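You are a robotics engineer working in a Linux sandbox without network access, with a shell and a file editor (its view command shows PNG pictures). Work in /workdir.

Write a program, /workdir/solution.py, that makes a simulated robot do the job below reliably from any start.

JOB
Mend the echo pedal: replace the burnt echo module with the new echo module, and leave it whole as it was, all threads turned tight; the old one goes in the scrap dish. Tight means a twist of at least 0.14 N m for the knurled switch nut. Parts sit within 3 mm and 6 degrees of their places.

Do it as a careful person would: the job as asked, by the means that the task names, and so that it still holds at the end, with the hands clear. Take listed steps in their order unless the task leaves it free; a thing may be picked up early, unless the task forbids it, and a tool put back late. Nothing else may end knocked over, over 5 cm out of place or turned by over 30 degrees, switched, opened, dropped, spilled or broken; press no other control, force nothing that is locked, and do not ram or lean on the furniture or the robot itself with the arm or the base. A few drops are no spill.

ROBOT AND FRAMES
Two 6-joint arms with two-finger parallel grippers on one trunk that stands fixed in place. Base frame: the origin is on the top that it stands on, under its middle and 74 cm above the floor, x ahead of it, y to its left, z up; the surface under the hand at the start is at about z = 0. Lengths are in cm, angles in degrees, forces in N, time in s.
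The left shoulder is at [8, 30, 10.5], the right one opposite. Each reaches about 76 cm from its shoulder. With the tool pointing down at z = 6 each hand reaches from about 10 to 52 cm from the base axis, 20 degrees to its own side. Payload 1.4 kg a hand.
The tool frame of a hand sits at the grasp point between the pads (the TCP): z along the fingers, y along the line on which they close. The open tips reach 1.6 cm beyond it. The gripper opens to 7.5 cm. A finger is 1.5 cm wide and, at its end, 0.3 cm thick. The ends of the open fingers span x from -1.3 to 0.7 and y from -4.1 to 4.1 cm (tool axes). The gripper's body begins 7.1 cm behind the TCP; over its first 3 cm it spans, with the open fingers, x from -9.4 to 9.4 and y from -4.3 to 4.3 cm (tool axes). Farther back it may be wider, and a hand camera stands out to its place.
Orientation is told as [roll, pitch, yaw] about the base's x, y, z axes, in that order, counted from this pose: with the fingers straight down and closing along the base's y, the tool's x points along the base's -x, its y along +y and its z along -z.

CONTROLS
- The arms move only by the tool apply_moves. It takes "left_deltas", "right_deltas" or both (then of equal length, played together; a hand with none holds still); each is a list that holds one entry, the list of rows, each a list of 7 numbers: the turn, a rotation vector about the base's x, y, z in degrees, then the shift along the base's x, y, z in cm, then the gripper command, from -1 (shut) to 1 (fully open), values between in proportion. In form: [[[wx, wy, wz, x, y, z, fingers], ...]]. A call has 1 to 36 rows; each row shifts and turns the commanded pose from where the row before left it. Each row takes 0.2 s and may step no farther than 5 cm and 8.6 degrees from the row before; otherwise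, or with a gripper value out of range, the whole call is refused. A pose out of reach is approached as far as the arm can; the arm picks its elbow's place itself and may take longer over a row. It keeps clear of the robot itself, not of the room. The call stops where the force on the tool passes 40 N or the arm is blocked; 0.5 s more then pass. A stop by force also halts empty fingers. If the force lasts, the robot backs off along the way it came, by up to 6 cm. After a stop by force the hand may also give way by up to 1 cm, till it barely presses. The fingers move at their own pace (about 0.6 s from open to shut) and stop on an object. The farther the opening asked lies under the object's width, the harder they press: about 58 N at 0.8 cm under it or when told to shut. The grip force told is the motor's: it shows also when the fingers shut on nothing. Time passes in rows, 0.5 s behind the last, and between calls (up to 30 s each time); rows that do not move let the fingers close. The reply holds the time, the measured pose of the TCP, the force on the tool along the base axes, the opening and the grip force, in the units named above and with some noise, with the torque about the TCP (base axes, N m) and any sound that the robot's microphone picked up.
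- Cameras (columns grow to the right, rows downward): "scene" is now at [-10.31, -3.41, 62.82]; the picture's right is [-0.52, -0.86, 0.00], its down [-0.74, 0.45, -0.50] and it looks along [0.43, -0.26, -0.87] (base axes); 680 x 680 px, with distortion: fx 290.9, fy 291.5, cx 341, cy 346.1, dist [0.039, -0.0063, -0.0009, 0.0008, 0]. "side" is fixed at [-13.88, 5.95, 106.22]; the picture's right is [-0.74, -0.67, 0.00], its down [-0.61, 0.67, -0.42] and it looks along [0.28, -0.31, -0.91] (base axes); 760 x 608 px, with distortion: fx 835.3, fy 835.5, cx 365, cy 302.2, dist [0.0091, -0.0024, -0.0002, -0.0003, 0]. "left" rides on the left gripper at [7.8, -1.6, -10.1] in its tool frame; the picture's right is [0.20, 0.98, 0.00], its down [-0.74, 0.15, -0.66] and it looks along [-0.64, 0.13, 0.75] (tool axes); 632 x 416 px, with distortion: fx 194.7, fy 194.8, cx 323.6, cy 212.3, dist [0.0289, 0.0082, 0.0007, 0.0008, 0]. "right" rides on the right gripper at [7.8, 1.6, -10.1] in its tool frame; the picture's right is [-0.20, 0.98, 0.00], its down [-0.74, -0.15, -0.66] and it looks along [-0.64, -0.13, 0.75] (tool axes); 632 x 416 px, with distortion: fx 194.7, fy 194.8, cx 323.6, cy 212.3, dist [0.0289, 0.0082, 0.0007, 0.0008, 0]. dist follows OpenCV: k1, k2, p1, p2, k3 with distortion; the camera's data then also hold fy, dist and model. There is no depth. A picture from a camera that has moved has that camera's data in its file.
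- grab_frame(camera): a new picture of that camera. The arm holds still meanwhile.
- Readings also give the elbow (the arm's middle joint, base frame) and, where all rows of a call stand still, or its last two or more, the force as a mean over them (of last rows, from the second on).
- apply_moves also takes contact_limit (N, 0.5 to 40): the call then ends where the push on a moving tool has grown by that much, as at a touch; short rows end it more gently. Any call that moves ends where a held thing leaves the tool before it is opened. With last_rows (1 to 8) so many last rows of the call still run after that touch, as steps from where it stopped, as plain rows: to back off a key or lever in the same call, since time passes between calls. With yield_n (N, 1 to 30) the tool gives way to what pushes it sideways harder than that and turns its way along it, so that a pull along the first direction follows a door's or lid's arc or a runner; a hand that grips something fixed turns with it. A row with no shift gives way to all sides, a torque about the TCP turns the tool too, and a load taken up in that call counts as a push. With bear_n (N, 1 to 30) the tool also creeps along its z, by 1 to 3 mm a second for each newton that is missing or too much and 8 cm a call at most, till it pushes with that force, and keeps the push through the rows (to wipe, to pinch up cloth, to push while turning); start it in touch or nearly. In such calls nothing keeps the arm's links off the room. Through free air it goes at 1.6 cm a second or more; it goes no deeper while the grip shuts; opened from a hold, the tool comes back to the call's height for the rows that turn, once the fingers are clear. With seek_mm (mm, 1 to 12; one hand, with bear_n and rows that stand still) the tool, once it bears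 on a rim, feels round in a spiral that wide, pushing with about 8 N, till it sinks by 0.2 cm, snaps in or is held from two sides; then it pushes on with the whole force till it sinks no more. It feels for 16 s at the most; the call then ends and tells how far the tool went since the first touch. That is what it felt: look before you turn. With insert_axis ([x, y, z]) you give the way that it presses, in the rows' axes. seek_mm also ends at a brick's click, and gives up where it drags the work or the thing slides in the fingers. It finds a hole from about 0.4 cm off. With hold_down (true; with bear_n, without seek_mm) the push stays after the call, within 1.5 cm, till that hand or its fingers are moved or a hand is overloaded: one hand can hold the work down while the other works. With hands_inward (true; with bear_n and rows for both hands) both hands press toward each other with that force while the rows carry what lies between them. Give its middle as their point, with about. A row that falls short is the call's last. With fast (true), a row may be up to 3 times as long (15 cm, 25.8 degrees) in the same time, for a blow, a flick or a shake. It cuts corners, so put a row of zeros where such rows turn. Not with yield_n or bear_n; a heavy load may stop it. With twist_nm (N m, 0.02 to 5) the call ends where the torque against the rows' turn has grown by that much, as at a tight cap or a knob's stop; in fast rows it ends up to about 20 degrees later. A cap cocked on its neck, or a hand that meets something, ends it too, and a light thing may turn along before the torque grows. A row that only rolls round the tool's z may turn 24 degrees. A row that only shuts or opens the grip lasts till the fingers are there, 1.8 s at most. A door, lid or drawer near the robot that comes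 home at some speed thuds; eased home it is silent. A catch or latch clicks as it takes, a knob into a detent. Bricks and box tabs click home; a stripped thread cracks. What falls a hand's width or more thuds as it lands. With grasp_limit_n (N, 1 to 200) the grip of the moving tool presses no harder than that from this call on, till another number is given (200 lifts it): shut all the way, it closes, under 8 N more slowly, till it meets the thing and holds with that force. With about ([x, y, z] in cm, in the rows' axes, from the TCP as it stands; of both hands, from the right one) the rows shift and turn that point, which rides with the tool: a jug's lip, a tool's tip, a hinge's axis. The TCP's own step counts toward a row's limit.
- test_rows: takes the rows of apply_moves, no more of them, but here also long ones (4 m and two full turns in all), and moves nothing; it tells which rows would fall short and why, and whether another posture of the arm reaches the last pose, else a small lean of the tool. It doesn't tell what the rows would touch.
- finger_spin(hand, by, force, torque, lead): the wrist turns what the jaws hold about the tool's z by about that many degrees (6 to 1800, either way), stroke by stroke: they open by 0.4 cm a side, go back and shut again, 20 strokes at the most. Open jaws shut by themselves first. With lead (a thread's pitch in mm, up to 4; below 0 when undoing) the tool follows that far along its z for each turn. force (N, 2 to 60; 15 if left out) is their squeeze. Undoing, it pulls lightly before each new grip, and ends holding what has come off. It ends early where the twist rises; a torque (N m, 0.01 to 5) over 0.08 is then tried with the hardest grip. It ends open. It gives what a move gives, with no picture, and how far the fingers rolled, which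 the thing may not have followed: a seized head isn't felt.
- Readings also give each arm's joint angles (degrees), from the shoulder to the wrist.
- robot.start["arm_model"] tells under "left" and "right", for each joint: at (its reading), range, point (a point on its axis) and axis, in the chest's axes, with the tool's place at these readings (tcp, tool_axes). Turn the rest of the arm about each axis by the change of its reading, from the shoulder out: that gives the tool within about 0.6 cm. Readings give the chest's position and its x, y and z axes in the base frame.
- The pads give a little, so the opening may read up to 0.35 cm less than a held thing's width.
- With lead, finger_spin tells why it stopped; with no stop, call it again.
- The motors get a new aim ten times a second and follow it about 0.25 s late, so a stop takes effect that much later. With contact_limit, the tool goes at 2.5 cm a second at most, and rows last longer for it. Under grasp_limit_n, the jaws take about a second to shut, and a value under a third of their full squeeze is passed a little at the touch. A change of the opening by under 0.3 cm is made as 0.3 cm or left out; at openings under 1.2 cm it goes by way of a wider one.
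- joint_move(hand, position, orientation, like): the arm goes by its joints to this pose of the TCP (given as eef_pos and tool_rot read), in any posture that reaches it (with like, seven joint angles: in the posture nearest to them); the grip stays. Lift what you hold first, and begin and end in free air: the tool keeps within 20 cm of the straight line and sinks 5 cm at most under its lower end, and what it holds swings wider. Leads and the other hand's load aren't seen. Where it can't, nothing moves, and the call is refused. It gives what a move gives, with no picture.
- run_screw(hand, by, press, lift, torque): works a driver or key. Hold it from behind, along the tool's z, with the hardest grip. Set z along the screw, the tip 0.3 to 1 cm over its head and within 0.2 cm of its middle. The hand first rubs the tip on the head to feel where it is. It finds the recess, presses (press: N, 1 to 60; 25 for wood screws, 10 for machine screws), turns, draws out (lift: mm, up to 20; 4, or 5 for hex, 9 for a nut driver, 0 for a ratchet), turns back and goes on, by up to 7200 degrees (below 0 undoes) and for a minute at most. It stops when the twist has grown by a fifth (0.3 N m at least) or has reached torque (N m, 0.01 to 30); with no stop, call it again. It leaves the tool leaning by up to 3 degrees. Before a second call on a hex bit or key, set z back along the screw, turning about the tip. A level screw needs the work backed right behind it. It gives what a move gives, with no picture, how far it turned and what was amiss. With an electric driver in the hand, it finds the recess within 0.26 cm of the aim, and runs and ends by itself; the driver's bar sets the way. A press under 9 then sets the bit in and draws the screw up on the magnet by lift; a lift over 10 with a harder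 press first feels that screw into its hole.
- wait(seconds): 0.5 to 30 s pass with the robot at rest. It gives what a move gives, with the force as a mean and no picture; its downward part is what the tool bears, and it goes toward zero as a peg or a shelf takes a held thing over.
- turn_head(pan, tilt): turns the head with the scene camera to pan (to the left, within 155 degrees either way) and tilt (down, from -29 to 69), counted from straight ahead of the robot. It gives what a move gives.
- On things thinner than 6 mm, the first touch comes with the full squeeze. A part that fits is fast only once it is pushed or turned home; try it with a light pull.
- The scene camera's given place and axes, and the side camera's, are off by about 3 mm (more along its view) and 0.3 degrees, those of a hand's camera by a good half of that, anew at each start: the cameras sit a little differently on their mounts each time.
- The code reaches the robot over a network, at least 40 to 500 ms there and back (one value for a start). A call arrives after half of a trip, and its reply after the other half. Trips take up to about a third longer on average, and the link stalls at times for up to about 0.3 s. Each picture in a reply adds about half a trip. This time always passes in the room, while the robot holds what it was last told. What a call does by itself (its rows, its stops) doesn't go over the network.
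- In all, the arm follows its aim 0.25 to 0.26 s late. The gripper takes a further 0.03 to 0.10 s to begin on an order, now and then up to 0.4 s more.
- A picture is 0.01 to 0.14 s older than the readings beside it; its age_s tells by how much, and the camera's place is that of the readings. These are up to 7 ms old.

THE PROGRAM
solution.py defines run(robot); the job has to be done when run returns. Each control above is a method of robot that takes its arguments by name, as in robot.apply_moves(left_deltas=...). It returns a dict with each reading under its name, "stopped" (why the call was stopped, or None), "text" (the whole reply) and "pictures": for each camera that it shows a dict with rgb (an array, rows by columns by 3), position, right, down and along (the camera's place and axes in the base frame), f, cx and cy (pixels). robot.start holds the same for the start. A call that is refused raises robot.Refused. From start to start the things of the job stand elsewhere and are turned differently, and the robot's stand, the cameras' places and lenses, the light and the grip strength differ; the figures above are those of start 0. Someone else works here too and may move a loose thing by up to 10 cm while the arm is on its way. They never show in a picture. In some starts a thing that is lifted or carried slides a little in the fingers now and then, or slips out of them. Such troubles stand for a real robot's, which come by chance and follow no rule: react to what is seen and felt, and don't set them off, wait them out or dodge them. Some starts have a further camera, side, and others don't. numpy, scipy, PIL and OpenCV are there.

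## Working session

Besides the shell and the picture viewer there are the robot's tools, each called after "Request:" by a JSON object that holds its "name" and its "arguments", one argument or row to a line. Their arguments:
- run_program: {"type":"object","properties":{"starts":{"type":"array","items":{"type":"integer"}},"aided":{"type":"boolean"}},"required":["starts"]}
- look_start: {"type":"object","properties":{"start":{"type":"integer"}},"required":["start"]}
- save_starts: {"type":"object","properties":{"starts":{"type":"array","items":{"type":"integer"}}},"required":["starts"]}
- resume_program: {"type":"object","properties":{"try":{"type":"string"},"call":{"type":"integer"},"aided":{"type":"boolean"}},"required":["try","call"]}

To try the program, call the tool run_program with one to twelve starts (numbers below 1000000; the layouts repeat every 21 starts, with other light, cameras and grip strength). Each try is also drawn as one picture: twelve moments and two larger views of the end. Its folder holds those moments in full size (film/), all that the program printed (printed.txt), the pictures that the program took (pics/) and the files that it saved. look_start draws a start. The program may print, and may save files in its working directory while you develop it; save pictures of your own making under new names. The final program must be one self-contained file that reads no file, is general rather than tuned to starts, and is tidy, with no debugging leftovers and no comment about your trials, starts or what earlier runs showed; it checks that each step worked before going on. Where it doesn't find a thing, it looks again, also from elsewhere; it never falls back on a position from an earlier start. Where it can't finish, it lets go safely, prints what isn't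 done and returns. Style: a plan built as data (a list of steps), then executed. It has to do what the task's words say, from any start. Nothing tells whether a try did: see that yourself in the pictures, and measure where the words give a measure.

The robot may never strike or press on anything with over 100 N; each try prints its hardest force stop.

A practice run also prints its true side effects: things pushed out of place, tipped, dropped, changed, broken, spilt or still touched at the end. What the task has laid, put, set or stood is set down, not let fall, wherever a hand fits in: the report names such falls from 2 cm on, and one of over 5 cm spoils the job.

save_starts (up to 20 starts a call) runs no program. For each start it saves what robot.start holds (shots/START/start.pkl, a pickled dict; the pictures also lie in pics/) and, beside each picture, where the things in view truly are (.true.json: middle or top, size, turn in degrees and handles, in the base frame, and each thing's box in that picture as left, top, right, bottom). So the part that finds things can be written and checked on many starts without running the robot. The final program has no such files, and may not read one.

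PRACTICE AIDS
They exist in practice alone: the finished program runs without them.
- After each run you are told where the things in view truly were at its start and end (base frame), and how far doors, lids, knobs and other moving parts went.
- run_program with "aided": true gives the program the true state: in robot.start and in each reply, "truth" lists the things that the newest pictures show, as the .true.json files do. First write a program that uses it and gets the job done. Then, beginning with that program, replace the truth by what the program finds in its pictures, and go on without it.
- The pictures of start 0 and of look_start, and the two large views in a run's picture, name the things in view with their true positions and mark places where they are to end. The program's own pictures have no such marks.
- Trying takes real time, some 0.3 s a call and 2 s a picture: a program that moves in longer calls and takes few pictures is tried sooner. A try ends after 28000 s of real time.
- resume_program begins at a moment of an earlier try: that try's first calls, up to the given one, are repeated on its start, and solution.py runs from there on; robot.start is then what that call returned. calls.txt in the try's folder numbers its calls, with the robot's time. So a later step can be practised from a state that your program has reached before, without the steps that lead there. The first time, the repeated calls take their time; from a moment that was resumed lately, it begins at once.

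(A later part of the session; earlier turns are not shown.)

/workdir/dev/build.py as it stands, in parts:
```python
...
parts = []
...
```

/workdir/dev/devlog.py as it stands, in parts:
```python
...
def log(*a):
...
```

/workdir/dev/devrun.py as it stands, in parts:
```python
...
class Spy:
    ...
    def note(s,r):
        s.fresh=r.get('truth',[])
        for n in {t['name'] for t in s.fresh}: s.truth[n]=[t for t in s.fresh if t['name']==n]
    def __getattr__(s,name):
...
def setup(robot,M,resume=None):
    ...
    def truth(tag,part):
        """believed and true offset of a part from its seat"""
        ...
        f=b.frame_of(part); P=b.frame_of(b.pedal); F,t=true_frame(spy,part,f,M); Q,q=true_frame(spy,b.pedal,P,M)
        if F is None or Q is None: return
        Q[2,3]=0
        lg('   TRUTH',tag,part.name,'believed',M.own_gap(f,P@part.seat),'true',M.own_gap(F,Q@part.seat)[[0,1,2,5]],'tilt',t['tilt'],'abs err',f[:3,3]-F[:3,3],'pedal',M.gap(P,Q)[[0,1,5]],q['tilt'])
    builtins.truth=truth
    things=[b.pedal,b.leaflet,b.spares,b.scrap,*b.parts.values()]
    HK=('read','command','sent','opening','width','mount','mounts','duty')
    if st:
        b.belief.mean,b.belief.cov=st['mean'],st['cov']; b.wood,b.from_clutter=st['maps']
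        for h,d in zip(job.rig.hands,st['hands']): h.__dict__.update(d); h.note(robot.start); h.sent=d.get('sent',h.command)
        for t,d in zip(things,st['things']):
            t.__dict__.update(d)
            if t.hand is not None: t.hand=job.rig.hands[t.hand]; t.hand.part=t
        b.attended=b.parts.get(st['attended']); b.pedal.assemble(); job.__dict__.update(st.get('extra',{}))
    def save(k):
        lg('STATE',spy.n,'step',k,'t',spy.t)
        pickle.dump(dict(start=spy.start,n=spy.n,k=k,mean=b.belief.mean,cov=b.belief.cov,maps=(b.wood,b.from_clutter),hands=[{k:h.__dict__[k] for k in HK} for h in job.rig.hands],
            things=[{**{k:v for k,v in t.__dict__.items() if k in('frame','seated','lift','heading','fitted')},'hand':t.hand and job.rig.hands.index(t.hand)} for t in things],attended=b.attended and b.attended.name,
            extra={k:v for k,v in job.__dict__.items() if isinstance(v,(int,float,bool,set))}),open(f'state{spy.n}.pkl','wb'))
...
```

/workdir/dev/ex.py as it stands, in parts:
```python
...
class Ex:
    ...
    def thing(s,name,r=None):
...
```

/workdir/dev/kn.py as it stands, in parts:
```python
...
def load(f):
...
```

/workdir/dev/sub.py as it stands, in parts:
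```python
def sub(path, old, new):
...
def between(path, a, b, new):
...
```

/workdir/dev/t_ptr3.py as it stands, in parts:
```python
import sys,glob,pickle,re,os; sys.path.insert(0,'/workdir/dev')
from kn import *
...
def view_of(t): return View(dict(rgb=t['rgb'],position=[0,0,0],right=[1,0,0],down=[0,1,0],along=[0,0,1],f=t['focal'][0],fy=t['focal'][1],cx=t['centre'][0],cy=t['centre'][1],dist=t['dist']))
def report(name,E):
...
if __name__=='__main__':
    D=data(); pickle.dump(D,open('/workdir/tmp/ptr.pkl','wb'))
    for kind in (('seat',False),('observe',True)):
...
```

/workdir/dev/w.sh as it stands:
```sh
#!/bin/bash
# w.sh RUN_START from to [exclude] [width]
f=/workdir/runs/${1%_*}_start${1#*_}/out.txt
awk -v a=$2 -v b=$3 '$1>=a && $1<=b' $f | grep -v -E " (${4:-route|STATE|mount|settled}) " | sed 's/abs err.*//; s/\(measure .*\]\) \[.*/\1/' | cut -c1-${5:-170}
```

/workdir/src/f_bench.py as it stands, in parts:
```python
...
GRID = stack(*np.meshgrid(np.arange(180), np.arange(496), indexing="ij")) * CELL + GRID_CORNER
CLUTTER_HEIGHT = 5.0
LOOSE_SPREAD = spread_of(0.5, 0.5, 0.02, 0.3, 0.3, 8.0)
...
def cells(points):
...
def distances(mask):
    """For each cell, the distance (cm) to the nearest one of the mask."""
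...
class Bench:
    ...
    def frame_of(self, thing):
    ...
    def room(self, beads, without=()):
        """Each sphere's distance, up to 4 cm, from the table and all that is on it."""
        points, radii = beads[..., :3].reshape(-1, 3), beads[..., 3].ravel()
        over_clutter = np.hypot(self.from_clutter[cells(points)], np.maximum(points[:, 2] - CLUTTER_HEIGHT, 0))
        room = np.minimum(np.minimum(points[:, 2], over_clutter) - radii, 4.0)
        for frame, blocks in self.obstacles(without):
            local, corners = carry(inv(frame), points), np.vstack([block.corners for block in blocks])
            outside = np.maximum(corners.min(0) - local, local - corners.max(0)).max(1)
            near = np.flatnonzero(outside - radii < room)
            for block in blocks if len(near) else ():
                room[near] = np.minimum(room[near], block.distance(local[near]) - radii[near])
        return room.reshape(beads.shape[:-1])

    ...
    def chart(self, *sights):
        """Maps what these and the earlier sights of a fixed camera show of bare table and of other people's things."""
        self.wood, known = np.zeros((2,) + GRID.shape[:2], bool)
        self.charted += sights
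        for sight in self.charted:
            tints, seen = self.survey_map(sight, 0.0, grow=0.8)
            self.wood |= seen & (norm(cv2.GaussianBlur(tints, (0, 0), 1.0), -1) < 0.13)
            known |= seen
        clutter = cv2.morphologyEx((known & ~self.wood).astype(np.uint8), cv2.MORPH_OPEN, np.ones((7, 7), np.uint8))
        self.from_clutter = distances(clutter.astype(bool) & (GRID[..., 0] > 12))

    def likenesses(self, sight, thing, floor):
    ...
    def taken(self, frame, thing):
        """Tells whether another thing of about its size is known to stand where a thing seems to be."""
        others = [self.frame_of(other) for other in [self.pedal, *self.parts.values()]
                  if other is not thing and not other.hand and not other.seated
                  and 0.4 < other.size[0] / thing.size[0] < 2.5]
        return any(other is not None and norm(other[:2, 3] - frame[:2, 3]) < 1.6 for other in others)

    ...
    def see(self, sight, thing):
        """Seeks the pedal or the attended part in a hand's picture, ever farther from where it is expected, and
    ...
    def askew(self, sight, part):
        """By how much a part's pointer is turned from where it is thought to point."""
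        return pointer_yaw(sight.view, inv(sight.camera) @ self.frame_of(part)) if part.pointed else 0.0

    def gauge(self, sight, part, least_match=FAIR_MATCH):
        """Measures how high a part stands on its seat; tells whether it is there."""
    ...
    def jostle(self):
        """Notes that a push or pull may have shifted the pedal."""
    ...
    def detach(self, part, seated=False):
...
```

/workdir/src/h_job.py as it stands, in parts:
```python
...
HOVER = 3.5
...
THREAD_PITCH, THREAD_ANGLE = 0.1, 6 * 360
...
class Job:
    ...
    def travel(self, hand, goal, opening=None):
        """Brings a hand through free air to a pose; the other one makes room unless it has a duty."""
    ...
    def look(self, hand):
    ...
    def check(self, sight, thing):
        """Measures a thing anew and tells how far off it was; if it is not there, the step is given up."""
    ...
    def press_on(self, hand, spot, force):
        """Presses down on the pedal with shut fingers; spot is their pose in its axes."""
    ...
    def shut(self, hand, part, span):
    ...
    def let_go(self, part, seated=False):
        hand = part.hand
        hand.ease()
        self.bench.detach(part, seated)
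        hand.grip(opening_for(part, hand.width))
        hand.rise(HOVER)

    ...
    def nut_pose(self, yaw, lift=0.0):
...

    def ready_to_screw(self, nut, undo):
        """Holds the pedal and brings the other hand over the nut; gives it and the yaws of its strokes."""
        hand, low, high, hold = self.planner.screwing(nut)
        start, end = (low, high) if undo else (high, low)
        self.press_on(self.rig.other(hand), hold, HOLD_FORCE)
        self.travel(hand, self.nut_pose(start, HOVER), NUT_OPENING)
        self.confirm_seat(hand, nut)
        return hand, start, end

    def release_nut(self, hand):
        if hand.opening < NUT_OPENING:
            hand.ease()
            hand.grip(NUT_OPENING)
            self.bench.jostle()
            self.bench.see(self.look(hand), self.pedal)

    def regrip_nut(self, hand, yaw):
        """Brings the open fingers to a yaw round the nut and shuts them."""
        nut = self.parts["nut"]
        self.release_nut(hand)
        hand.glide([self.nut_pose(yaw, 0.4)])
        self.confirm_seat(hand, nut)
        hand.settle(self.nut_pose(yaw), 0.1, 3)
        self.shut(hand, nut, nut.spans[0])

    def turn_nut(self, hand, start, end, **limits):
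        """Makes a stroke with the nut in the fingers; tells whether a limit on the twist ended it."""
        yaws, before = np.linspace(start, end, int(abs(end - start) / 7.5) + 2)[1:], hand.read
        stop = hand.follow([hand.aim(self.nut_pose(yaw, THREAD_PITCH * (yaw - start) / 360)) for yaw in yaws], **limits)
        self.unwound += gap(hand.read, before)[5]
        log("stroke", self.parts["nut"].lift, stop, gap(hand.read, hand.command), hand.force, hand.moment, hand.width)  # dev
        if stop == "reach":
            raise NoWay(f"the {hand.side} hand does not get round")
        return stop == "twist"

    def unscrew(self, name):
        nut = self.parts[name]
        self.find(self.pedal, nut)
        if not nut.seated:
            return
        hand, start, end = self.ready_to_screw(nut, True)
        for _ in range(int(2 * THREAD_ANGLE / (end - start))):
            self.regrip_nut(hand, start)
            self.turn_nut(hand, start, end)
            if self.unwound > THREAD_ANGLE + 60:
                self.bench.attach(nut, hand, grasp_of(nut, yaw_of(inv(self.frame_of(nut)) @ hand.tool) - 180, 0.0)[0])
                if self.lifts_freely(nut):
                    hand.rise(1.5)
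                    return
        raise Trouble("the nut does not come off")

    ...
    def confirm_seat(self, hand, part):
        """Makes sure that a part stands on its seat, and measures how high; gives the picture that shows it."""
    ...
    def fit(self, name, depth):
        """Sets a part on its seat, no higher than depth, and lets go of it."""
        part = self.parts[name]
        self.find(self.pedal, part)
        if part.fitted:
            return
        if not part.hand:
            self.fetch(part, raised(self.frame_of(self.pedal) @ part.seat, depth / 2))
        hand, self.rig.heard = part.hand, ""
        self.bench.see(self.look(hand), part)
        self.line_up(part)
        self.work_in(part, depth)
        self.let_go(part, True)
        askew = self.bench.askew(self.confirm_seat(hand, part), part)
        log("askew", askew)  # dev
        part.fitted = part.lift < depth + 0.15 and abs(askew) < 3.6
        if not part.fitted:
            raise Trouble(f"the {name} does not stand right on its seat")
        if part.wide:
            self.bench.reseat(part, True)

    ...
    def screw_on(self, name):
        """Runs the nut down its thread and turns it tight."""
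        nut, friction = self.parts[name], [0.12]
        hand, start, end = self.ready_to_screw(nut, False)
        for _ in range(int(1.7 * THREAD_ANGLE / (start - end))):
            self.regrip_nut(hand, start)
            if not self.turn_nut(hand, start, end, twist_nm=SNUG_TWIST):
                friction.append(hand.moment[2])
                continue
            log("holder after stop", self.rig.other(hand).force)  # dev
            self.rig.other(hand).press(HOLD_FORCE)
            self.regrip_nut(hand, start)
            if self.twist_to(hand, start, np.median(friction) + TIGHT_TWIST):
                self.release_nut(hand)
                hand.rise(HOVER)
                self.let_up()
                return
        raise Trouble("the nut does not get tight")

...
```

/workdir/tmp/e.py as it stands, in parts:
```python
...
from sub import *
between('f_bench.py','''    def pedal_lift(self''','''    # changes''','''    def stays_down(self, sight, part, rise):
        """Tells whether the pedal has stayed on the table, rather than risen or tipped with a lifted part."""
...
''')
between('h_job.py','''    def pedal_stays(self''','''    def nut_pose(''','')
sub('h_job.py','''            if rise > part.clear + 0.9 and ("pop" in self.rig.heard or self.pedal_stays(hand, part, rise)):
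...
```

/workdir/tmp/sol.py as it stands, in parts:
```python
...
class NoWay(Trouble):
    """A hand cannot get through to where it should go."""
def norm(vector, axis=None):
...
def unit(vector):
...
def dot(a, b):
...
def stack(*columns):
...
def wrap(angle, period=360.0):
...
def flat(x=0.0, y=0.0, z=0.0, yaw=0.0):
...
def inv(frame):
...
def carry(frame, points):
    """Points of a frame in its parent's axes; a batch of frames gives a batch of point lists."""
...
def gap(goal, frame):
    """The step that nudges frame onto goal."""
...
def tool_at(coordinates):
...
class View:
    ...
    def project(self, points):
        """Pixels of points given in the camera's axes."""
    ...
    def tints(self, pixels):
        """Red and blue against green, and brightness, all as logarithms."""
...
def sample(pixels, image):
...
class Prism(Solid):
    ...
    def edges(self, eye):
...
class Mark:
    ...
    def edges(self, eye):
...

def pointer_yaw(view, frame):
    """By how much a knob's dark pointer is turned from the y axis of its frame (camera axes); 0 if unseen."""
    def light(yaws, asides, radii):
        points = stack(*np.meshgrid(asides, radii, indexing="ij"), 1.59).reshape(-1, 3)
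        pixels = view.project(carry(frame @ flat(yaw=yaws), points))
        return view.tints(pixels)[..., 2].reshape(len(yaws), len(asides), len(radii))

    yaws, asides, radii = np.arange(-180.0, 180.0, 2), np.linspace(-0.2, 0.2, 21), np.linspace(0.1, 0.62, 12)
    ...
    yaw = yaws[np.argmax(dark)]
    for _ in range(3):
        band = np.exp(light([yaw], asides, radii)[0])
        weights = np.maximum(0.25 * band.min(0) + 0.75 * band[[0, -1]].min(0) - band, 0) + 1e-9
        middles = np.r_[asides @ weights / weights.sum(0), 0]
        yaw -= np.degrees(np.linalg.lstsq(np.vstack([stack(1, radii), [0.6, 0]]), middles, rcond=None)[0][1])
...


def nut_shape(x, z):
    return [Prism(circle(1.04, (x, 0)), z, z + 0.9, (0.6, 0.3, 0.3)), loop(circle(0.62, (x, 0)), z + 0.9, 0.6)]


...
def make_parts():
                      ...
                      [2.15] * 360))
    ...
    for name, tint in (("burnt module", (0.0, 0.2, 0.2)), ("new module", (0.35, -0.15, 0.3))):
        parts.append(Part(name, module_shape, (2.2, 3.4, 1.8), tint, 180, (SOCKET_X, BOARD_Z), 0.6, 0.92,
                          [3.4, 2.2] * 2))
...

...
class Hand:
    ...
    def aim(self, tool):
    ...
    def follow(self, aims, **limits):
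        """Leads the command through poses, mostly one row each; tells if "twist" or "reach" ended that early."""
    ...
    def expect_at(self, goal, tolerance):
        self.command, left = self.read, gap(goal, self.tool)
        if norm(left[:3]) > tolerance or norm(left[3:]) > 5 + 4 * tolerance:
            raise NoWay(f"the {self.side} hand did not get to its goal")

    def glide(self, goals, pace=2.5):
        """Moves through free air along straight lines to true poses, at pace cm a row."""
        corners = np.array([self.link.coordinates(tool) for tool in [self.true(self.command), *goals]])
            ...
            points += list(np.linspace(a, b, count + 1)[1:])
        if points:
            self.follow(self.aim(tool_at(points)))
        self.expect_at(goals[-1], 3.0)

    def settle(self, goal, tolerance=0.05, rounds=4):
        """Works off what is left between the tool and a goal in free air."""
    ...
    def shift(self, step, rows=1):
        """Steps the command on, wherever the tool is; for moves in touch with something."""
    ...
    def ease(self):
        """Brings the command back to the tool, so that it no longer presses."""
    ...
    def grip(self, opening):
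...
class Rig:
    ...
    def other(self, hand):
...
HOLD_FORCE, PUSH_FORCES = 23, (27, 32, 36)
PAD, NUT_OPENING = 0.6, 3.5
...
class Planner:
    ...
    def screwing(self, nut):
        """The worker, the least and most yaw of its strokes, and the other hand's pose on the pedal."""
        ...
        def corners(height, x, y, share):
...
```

```bash
cd /workdir; dev/w.sh 042_14 895 950 "STATE|mount|touch|xx|measure" 200 | cut -c1-190; echo; dev/w.sh 042_16 196 215 "STATE|mount|touch|xx" 200| grep -v TRUTH | cut -c1-220; echo;  dev/w.sh 042_20 325 335 "STATE|mount|touch|xx" 300| grep -v TRUTH; dev/w.sh 042_20 618 630 "STATE|mount|touch|xx" 300| grep -v TRUTH
```

```text
895 gauge knob 3 0.90 55.50 [-0.00 0.00 0.11 -0.02 -0.00 0.00] was 0.06
895    TRUTH seat knob 3 believed [0.00 0.00 0.11 0.00 0.00 0.00] true [-0.06 0.02 0.10 4.00] tilt 0 
895 pointer 0.50 0.00 6.14
895 askew 6.14
895 TROUBLE plug_in the knob 3 does not stand right on its seat
896 best right [-27.99 21.40 -3.75 1.34 -20.76 -15.67 74.58] 7.47
896 route right [9.52 0.00 0.00 0.00] [0.00 0.00]
897 route left [9.35 -0.69 14.56 -0.36] [0.00 0.00]
898 TROUBLE plug_in the left hand did not get to its goal
899 best left [-20.08 -32.11 3.30 -1.08 17.49 28.62 -77.32] 7.92
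899 route left [10.04 9.53 17.10 0.43] [0.00 0.35]
900 route right [9.55 0.47 -5.73 -0.39] [0.00 0.00]
906 settled right [0.07 -0.02 0.08 -0.03 -0.17 -0.01] lag [0.46 -0.07 -0.39 0.33 -0.31 0.93]
911 settled right [-0.02 0.04 0.09 -0.02 -0.10 -0.03] lag [0.40 0.01 -0.10 -0.10 0.08 0.96]
913 holding right [0.23 0.56 20.65] [0.05 -0.14 -0.26 -0.83 -0.54 0.37]
913 route left [9.62 2.36 18.00 -0.43] [0.00 0.00]
914 TROUBLE plug_in the left hand did not get to its goal
918 best left [-13.90 -34.89 2.89 -0.73 13.20 30.20 55.08] 9.57
918 route left [10.47 11.36 18.00 0.50] [0.00 0.32]
919 route right [8.66 0.00 0.00 0.00] [0.00 0.00]
923 settled right [0.05 -0.04 -0.01 -0.11 -0.18 -0.24] lag [0.06 0.06 -0.12 -0.50 0.19 0.94]
926 settled right [0.04 -0.02 -0.06 -0.17 -0.05 -0.02] lag [-0.16 0.36 -0.00 -0.41 0.13 0.73]
929 holding right [1.15 -0.22 21.21] [0.15 -0.17 -0.23 -0.10 -0.14 -0.06]
929 route left [9.42 8.48 17.87 -0.35] [0.00 0.50]
930 TROUBLE plug_in the left hand did not get to its goal
934 best right [85.42 10.13 -3.80 -1.35 -1.25 -28.23 -120.77] 8.29
934 route right [8.48 -0.58 -7.12 0.37] [0.00 0.00]
935 route left [9.32 0.00 0.00 0.00] [0.00 0.00]
940 settled left [0.03 -0.03 -0.04 -0.13 -0.04 0.31] lag [0.94 -1.18 0.72 -3.44 -1.11 1.50]
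945 settled left [-0.06 -0.09 0.14 -0.09 -0.07 -0.18] lag [0.81 -0.58 0.01 -2.53 -0.66 1.52]
947 holding left [-0.47 0.59 23.14] [-0.53 0.26 -1.16 1.81 1.10 -0.04]
947 route right [9.36 0.00 0.00 0.00] [0.00 0.22]

197 measure right pedal 0.85 224 0.59 [0.01 0.04 0.05 0.30 -0.04 -0.08]
199 measure right pedal 0.86 260 0.75 [-0.00 0.13 0.03 -0.19 0.08 0.01]
199 gauge nut 0.80 40.80 [0.01 -0.01 0.14 0.01 0.02 -0.00] was 0.07
201 settled right [0.00 0.07 0.05 -0.06 -0.12 0.20] lag [0.60 0.99 -2.02 1.68 -1.87 0.59]
202 shut nut 1.92 2.15
203 stroke 0.14 None [-0.27 0.18 0.19 -2.10 -1.82 -0.46] [2.70 14.30 3.20] [-0.12 0.26 -0.14] 1.92
208 measure right pedal 0.87 225 0.83 [0.09 -0.07 0.08 0.28 -0.04 -0.26]
209    !! apply_moves (right hand out of reach, approached as far as the arm can: row 4 (row 4: joint 4 at its end (1 is at the shoulder); short by 0.2 cm and 3.0 degrees))
209 TROUBLE unscrew the right hand did not get to its goal
210    !! apply_moves (right hand out of reach, approached as far as the arm can: row 2 (row 2: joint 4 at its end (1 is at the shoulder); short by 0.7 cm and 0.0 degrees))
213 best right [1.17 96.44 -6.99 -0.76 19.84 -29.26 150.43] 9.97
213 route right [6.15 8.93 -9.94 -0.11] [0.00 0.00]
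214 route left [8.53 0.00 0.00 0.00] [0.00 0.00]

326 measure right pedal 0.93 189 0.95 [-0.10 0.00 0.07 0.08 0.15 -0.50]
328 measure right pedal 0.92 161 1.62 [0.11 -0.06 -0.11 -0.13 -0.19 -0.28]
328 gauge nut 0.90 43.20 [-0.01 -0.01 0.52 0.01 -0.02 -0.00] was 0.47
330 settled right [0.06 -0.04 -0.07 -0.17 -0.06 0.06] lag [1.63 -1.18 0.93 -0.54 -1.90 3.76]
331 shut nut 2.01 2.15
332    !! apply_moves (right hand out of reach, approached as far as the arm can: row 11 (row 11: the arm would meet the robot's body; short by 0.0 cm and 7.0 degrees))
332 stroke 0.52 reach [-0.12 0.11 0.12 -1.42 -0.11 -0.89] [0.20 -1.50 0.00] [0.24 -0.05 -0.02] 1.96
332 TROUBLE unscrew the right hand does not get round
619 settled right [0.08 -0.02 0.04 -0.02 -0.29 -0.53] lag [-1.32 -0.97 0.63 -1.02 1.23 0.43]
620 shut nut 1.96 2.15
621 stroke 0.62 None [-0.07 0.00 -0.12 2.91 -0.67 0.70] [3.50 -1.50 0.60] [0.05 -0.10 0.15] 1.96
626 measure right pedal 0.87 201 1.18 [-0.02 -0.17 -0.07 -0.41 0.02 -1.09]
627    !! apply_moves (right hand out of reach, approached as far as the arm can: row 16 (row 16: the arm would meet the robot's body; short by 0.0 cm and 7.0 degrees))
627 TROUBLE screw_on the right hand did not get to its goal
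```

```bash
cd /workdir; dev/w.sh 042_16 660 712 "STATE|mount|touch|xx|route|settled" 200| cut -c1-160; echo; dev/w.sh 042_50 455 500 "STATE|mount|touch|xx|route|settled" 200| cut -c1-160
```

```text
662 shut nut 1.95 2.15
663 stroke 0.46 None [0.01 -0.07 -0.00 1.41 1.29 0.56] [2.80 9.60 1.40] [-0.35 -0.02 0.08] 1.95
665 measure right pedal 0.78 267 0.29 [-0.00 0.07 -0.08 0.03 0.04 -0.27]
667 measure right pedal 0.79 163 0.50 [0.03 -0.00 0.16 -0.04 0.04 -0.15]
667 gauge nut 0.61 40.50 [0.02 -0.04 0.38 0.04 0.02 0.00] was 0.46
667    TRUTH seat nut believed [0.00 0.00 0.38 0.00 0.00 0.00] true [0.00 0.00 0.35 154.00] tilt 0 
670 shut nut 1.96 2.15
671 stroke 0.38 None [-0.14 -0.01 0.02 1.86 1.42 0.61] [4.70 9.30 1.60] [-0.39 0.15 0.13] 1.95
674 measure right pedal 0.79 268 0.58 [0.01 -0.04 -0.11 -0.04 0.07 -0.03]
676 measure right pedal 0.77 168 0.30 [-0.06 -0.02 0.14 -0.11 0.08 -0.04]
676 gauge nut 0.40 41.70 [0.01 -0.01 0.39 0.01 0.01 0.00] was 0.38
677 measure right pedal 0.78 168 0.19 [0.01 0.01 -0.02 -0.02 -0.12 -0.01]
677 gauge nut 0.41 39.90 [0.01 -0.02 0.32 0.01 0.01 0.00] was 0.38
677 TROUBLE screw_on the nut is not on its seat
682 measure left pedal 0.83 202 0.88 [-0.17 -0.02 -0.06 -0.05 0.02 0.40]
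682 gauge nut 0.83 15.90 [0.01 -0.01 0.37 0.01 0.01 0.00] was 0.00
682 best left [71.11 -5.31 0.00] 0.30
685 measure left pedal 0.89 282 0.88 [-0.11 0.16 0.04 0.02 0.14 -0.17]
688 measure left pedal 0.89 276 1.26 [-0.06 -0.01 0.01 -0.11 -0.01 0.18]
693 measure left pedal 0.88 265 1.52 [0.06 -0.02 -0.01 -0.04 -0.02 0.12]
698 shut nut 2.05 2.15
699 lift test 1.40
700 pedal lift 1.40 0.86 [6.70 0.18 1.63]
704 TROUBLE fit the nut sits fast
705 best right [99.72 159.44 -4.84 1.67 5.94 -27.62 -133.35] 10.64
707 measure left pedal 0.94 246 3.77 [0.67 0.04 0.02 -0.20 -0.43 0.68]
711 measure left pedal 0.95 235 1.19 [0.14 -0.09 -0.02 -0.23 -0.21 -0.27]

462 measure right new module 0.94 40 0.04 [0.01 0.00 0.01 -0.02 0.04 0.03]
462 measure right pedal 0.79 311 0.86 [-0.01 -0.04 -0.00 -0.17 -0.05 0.13]
462    TRUTH observe new module believed [-0.10 0.05 0.03 0.32 0.53 -0.05] true [0.06 -0.00 0.10 0.00] tilt 1 
462 borne [-0.10 0.05 0.03 0.32 0.53 -0.05] [0.50 0.30 4.80]
466 measure right pedal 0.84 469 0.67 [0.07 -0.09 0.03 -0.16 -0.14 0.05]
466 gauge new module 0.88 73.20 [0.01 0.01 0.12 0.01 0.06 0.05] was 0.06
466    TRUTH seat new module believed [0.00 0.00 0.12 0.00 0.00 0.00] true [0.06 -0.00 0.10 0.00] tilt 0 
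466 askew 0.00
466 best right [0.74 1.07 -180.00] 0.16
468 measure right pedal 0.89 367 0.28 [0.10 -0.01 -0.03 -0.07 -0.14 -0.03]
471 measure right pedal 0.85 322 0.84 [-0.02 -0.05 -0.02 -0.08 0.01 0.01]
475    !! apply_moves (heard: snap)
475 holding right [0.14 0.62 25.99] [-0.21 -0.11 -0.08 -0.11 0.59 -0.23]
479 measure right pedal 0.87 324 0.38 [0.09 -0.02 -0.02 -0.01 0.10 -0.02]
479 gauge new module 0.94 64.80 [-0.00 -0.00 0.04 0.02 -0.00 0.02] was 0.12
479    TRUTH seat new module believed [0.00 0.00 0.04 0.00 0.00 0.00] true [0.06 -0.00 0.00 0.00] tilt 0 
479 == fit cover 0.35
479 best left [1.47 -8.07 -0.23] 0.27
482 measure left cover 0.21 244 1.64 [0.70 -0.05 0.22 0.01 -0.71 -2.12]
482 measure left cover 0.13 234 1.38 [0.98 -0.95 0.07 -0.04 -0.24 -1.74]
482 TROUBLE fit the cover is not where it was
484 spot cover ((0.94 251.60 [39.02 23.22 -0.04]))
484 best left [-4.38 -8.22 1.11] 0.85
486 measure left cover 0.97 200 0.75 [-0.07 0.10 -0.03 0.05 0.54 0.25]
489 measure left cover 1.00 200 0.38 [-0.09 -0.03 0.01 0.04 0.06 0.06]
494 measure left cover 0.98 191 2.96 [-0.03 -0.09 -0.00 0.08 0.02 -0.05]
498 shut cover 5.76 5.80
500 measure left cover 0.96 174 0.33 [0.01 0.01 0.04 0.17 -0.30 -0.06]
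```

```bash
cd /workdir; ls runs/042_start19/film runs/042_start19/pics/*scene.png runs/042_start19/pics/*side.png | tr '\n' ' '
```

```text
runs/042_start19/pics/000_scene.png runs/042_start19/pics/000_side.png runs/042_start19/pics/002_scene.png runs/042_start19/pics/009_scene.png runs/042_start19/pics/010_scene.png runs/042_start19/pics/011_side.png runs/042_start19/pics/023_scene.png runs/042_start19/pics/034_scene.png runs/042_start19/pics/497_scene.png runs/042_start19/pics/498_side.png runs/042_start19/pics/830_scene.png runs/042_start19/pics/831_side.png  runs/042_start19/film: 00_0s.png 01_35s.png 02_78s.png 03_137s.png 04_221s.png 05_368s.png 06_606s.png 07_754s.png 08_886s.png 09_1095s.png 10_1326s.png 11_1616s.png 
```

View /workdir/runs/042_start19/film.png

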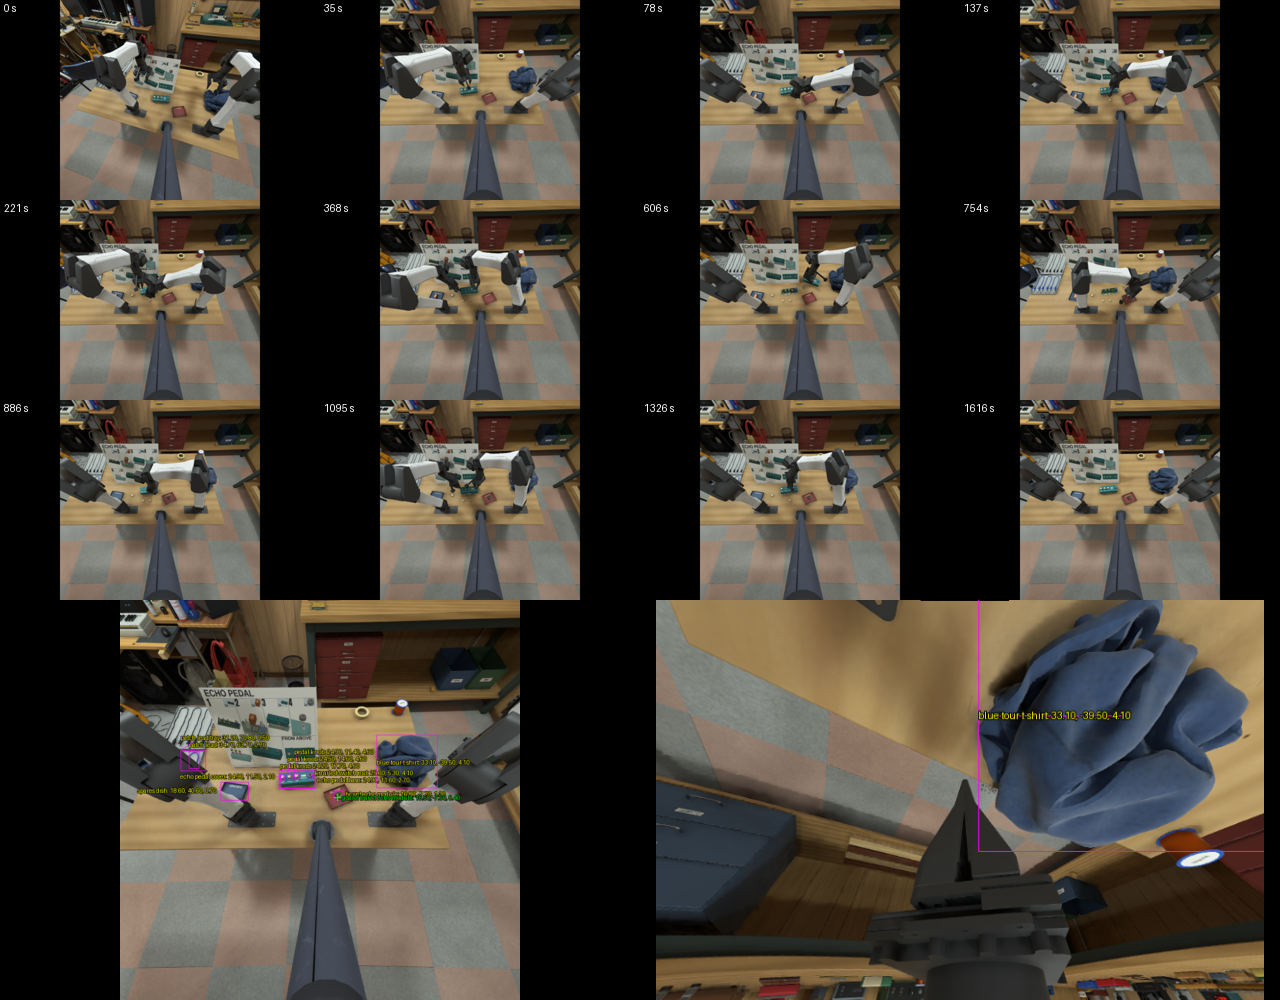

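```bash
cd /workdir; rm -rf tmp/src_042; cp -r src tmp/src_042; python - <<'E'
import sys; sys.path.insert(0,'dev')
from sub import *
between('d_things.py','def pointer_yaw','def nut_shape','''def pointer_yaw(view, frame, caution=0.0):
    """By how much a knob's dark pointer is turned from the y axis of its frame (camera axes); 0 if unclear."""
    def pixels(yaws, x, y):
        return view.project(carry(frame @ flat(yaw=yaws), stack(x, y, 1.59)))

    yaws = np.arange(-180.0, 180.0, 2)
    left, band, right = (view.tints(pixels(yaws, x, np.linspace(0.24, 0.62, 9)))[..., 2] for x in (-0.18, 0, 0.18))
    dark = np.median(np.minimum(left, right) - band, 1)
    yaw = yaws[np.argmax(dark)]
    x, y = np.mgrid[-0.36:0.36:19j, 0.08:0.72:14j]
    x, y = x[np.hypot(x, y) < 0.74], y[np.hypot(x, y) < 0.74]
    shading = np.linalg.qr(stack(1, x, y, x * x, x * y, y * y))[0]
    swings, shifts = np.mgrid[-16:16:129j, -0.15:0.15:61j].reshape(2, -1, 1)
    for _ in range(2):
        middle, ahead, aside = pixels(yaw, (0, 0, 0.1), (0.4, 0.5, 0.4))
        blur = np.hypot(0.09 / dot(aside - middle, unit(ahead - middle)[::-1] * [1, -1]), 0.035)
        bars = np.exp(-0.5 * ((x - shifts + np.radians(swings) * y) / blur) ** 2)
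        light = (sample(pixels([yaw], x, y), view.image)[0] ** 2).mean(-1)
        match = -unit(bars - bars @ shading @ shading.T) @ unit(light - light @ shading @ shading.T)
        best = np.argmax(match - 2 * shifts[:, 0] ** 2)
        yaw += swings[best, 0]
    log("pointer", dark.max(), wrap(yaw), 0, match[best])  # dev
    return float(wrap(yaw)) if min(dark.max() - 0.15, match[best] - 0.8) > caution else 0.0


''')
sub('f_bench.py','''        return pointer_yaw(sight.view, inv(sight.camera) @ self.frame_of(part)) if part.pointed else 0.0
''','''        frame = inv(sight.camera) @ self.frame_of(part)
        return pointer_yaw(sight.view, frame, 0.1 if part.hand else 0.0) if part.pointed else 0.0
''')
sub('f_bench.py','''                  if other is not thing and not other.hand and not other.seated
                  and 0.4 < other.size[0] / thing.size[0] < 2.5]''','''                  if other is not thing and not other.hand and 0.4 < other.size[0] / thing.size[0] < 2.5]''')
sub('f_bench.py','CLUTTER_HEIGHT = 5.0','CLUTTER_HEIGHTS = ((0.0, 5.0), (3.0, 10.0))')
sub('f_bench.py','''        over_clutter = np.hypot(self.from_clutter[cells(points)], np.maximum(points[:, 2] - CLUTTER_HEIGHT, 0))
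        room = np.minimum(np.minimum(points[:, 2], over_clutter) - radii, 4.0)
''','''        over = [np.hypot(aside[cells(points)], np.maximum(points[:, 2] - top, 0)) for aside, top in self.clutter]
        room = np.minimum(np.min([points[:, 2], *over], 0) - radii, 4.0)
''')
sub('f_bench.py','''        self.from_clutter = distances(clutter.astype(bool) & (GRID[..., 0] > 12))
''','''        inside = distances((clutter == 0) | (GRID[..., 0] < 12))
        self.clutter = [(distances(inside > depth), top) for depth, top in CLUTTER_HEIGHTS]
''')
sub('f_bench.py','''        """Maps what these and the earlier sights of a fixed camera show of bare table and of other people's things."""''','''        """Maps what these and the earlier sights of a fixed camera show of bare table and of other people's things,
        which are taken to be higher away from their edges."""''')
sub('dev/devrun.py',"b.wood,b.from_clutter=st['maps']","b.wood,cl=st['maps']; b.clutter=cl if isinstance(cl,list) else [(M.distances(M.distances(cl>0)>d),t) for d,t in M.CLUTTER_HEIGHTS]")
sub('dev/devrun.py',"(b.wood,b.from_clutter)","(b.wood,b.clutter)")
sub('dev/devrun.py',"""        for n in {t['name'] for t in s.fresh}: s.truth""","""        for t in s.fresh:
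            o=s.truth.get(t['name'])
            if o and t['name'] in('blue tour t-shirt','echo pedal leaflet','patch lead tray','scrap dish','spares dish') and 'centre' in t:
                o=[x for x in o if 'centre' in x]
                if o and np.abs(np.r_[t['centre'],t['size']]-np.r_[o[0]['centre'],o[0]['size']]).max()>0.25: log('   MOVED',t['name'],o[0]['centre'],t['centre'],o[0]['size'],t['size'])
        for n in {t['name'] for t in s.fresh}: s.truth""")
sub('d_things.py','0.6, 0.92,','0.6, 1.02,')
sub('e_rig.py','''        for _ in range(3):
            lead = gap(self.read, self.command)
            if norm(lead[:3]) > 0.3 or norm(lead[3:]) > 2:
''','''        for slack in (0.4, 0.7, 0.7):
            lead = gap(self.read, self.command)
            if norm(lead[:3]) > slack or norm(lead[3:]) > 5:
                log("ease", self.side, lead)  # dev
''')
sub('e_rig.py','''        if points:
            self.follow(self.aim(tool_at(points)))
        self.expect_at(goals[-1], 3.0)
''','''        if norm(corners[-1, :3] - corners[0, :3]) > 20:
            self.follow(self.aim(tool_at(points[:-4])))
            self.expect_at(tool_at(points[-5]), 5.0)
            points = points[-4:]
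        if points:
            self.follow(self.aim(tool_at(points)))
        self.expect_at(goals[-1], 3.0)
''')
sub('e_rig.py','''        """Moves through free air along straight lines to true poses, at pace cm a row."""''','''        """Moves through free air along straight lines to true poses, at pace cm a row. On a long way it halts
        once before the end, to allow for the arm's sag there."""''')
sub('e_rig.py','''        self.command, left = self.read, gap(goal, self.tool)
''','''        self.command, left = self.read, gap(goal, self.tool)
        if tolerance > 2 and norm(left[:3]) > 1.5: log("leftover", self.side, tolerance, left)  # dev
''')
sub('h_job.py','''        hand = part.hand
        hand.ease()
        self.bench.detach(part, seated)
''','''        hand = part.hand
        hand.shift((0, 0, max(hand.read[2, 3] - hand.command[2, 3], 0)), 3)
        self.bench.detach(part, seated)
''')
between('h_job.py','    def ready_to_screw','    def unscrew','''    def ready_to_screw(self, nut, undo):
        """Holds the pedal and brings the other hand over the nut; gives it and the yaws of its strokes."""
        hand, low, high, hold = self.planner.screwing(nut)
        start, end = (low, high) if undo else (high, low)
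        self.press_on(self.rig.other(hand), hold, HOLD_FORCE)
        self.travel(hand, self.nut_pose(start, HOVER), NUT_OPENING)
        self.confirm_seat(hand, nut)
        return hand, start, end

    def release_nut(self, hand):
        if hand.opening < NUT_OPENING:
            hand.grip(NUT_OPENING)
            hand.ease()
            self.bench.jostle()
            self.bench.see(self.look(hand), self.pedal)

    def regrip_nut(self, hand, yaw):
        """Brings the open fingers to a yaw round the nut and shuts them."""
        nut = self.parts["nut"]
        self.release_nut(hand)
        hand.glide([self.nut_pose(yaw, 0.4)])
        sight = self.look(hand)
        self.check(sight, self.pedal)
        self.bench.gauge(sight, nut)
        truth("seat", nut)  # dev
        hand.settle(self.nut_pose(yaw), 0.1, 3)
        self.shut(hand, nut, nut.spans[0])

    def turn_nut(self, hand, start, end, home=None, **limits):
        """Makes a stroke with the nut in the fingers; tells whether a limit on the twist ended it.
        A pedal that has crept is drawn back on the way, till the nut is at home."""
        shares, before = np.linspace(0, 1, int(abs(end - start) / 7.5) + 2)[1:], hand.read
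        back = np.zeros(2) if home is None else gap(home, self.frame_of(self.parts["nut"]))[:2].clip(-0.4, 0.4)
        tools = [flat(*share * back) @ self.nut_pose(start + angle, THREAD_PITCH * angle / 360)
                 for share, angle in zip(shares, shares * (end - start))]
        stop = hand.follow(hand.aim(np.array(tools)), **limits)
        self.unwound += gap(hand.read, before)[5]
        log("stroke", self.parts["nut"].lift, stop, gap(hand.read, hand.command), hand.force, hand.moment, hand.width, "back", back)  # dev
        if stop == "reach":
            raise NoWay(f"the {hand.side} hand does not get round")
        return stop == "twist"

''')
sub('h_job.py','''        hand, start, end = self.ready_to_screw(nut, True)
''','''        hand, start, end = self.ready_to_screw(nut, True)
        home = self.frame_of(nut)
''')
sub('h_job.py','self.turn_nut(hand, start, end)\n','self.turn_nut(hand, start, end, home)\n')
sub('h_job.py','''        hand, start, end = self.ready_to_screw(nut, False)
''','''        hand, start, end = self.ready_to_screw(nut, False)
        home = self.frame_of(nut)
''')
sub('h_job.py','self.turn_nut(hand, start, end, twist_nm','self.turn_nut(hand, start, end, home, twist_nm')
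sub('h_job.py','abs(askew) < 3.6','abs(askew) < 3.3')
E
python dev/build.py tmp/sol.py; export OMP_NUM_THREADS=1 OPENBLAS_NUM_THREADS=1; cat > tmp/p3.py <<'E'
import sys; sys.path.insert(0,'/workdir/dev')
from t_ptr3 import *
import time
D=pickle.load(open('/workdir/tmp/ptr.pkl','rb')); t0=time.time()
for kind,c in (('seat',0),('observe',0.1)):
    R=np.array([(pointer_yaw(view_of(d),d['frame'],c),w) for f,k,first,d,w in D if k==kind]); m=R[:,0]!=0
    report(f'{kind} unseen {np.sum(~m)}',wrap(R[m,0]-R[m,1]))
print((time.time()-t0)/len(D))
E
python tmp/p3.py
```

```text
2088 lines
seat unseen 8 129 rms 0.92 med 0.75 mean 0.04 p90 1.5 p98 2.1 max 2.5
observe unseen 152 168 rms 1.33 med 0.86 mean 0.32 p90 2.0 p98 3.5 max 4.3
0.035156740923157404
```

```bash
cd /workdir; ls; ls src dev; wc -l src/*
```

```text
dev
pics
runs
shots
solution.py
src
start0
tmp
dev:
__pycache__
acc.py
arm.py
base1.py
base2.py
base3.py
build.py
cal1.py
cal2.py
chk.py
cov1.py
devlog.py
devrun.py
dish1.py
draw.py
ex.py
ex2.py
ex3.py
fing.py
fing2.py
fit0.py
fr.py
geo.py
kin.py
kn.py
lg.sh
o.sh
ov.py
ped.py
ped2.py
pr.sh
probe.py
shapefit.py
st.py
stub.sh
sub.py
sum.sh
t_col.py
t_dry.py
t_edge.py
t_gap.py
t_leaf.py
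t_leaf2.py
t_match.py
t_open.py
t_plan.py
t_ptr.py
t_ptr2.py
t_ptr3.py
t_self.py
t_self2.py
t_self3.py
t_spot.py
t_tint.py
t_view.py
tr.py
view.py
vis.py
w.sh
zoom.py

src:
__pycache__
a_geo.py
b_arm.py
c_vis.py
d_things.py
e_rig.py
f_bench.py
g_plan.py
h_job.py
i_run.py
      0 src/__pycache__
    101 src/a_geo.py
    137 src/b_arm.py
    301 src/c_vis.py
    162 src/d_things.py
    223 src/e_rig.py
    322 src/f_bench.py
    269 src/g_plan.py
    534 src/h_job.py
     64 src/i_run.py
   2113 totalwc: src/__pycache__: Is a directory
```

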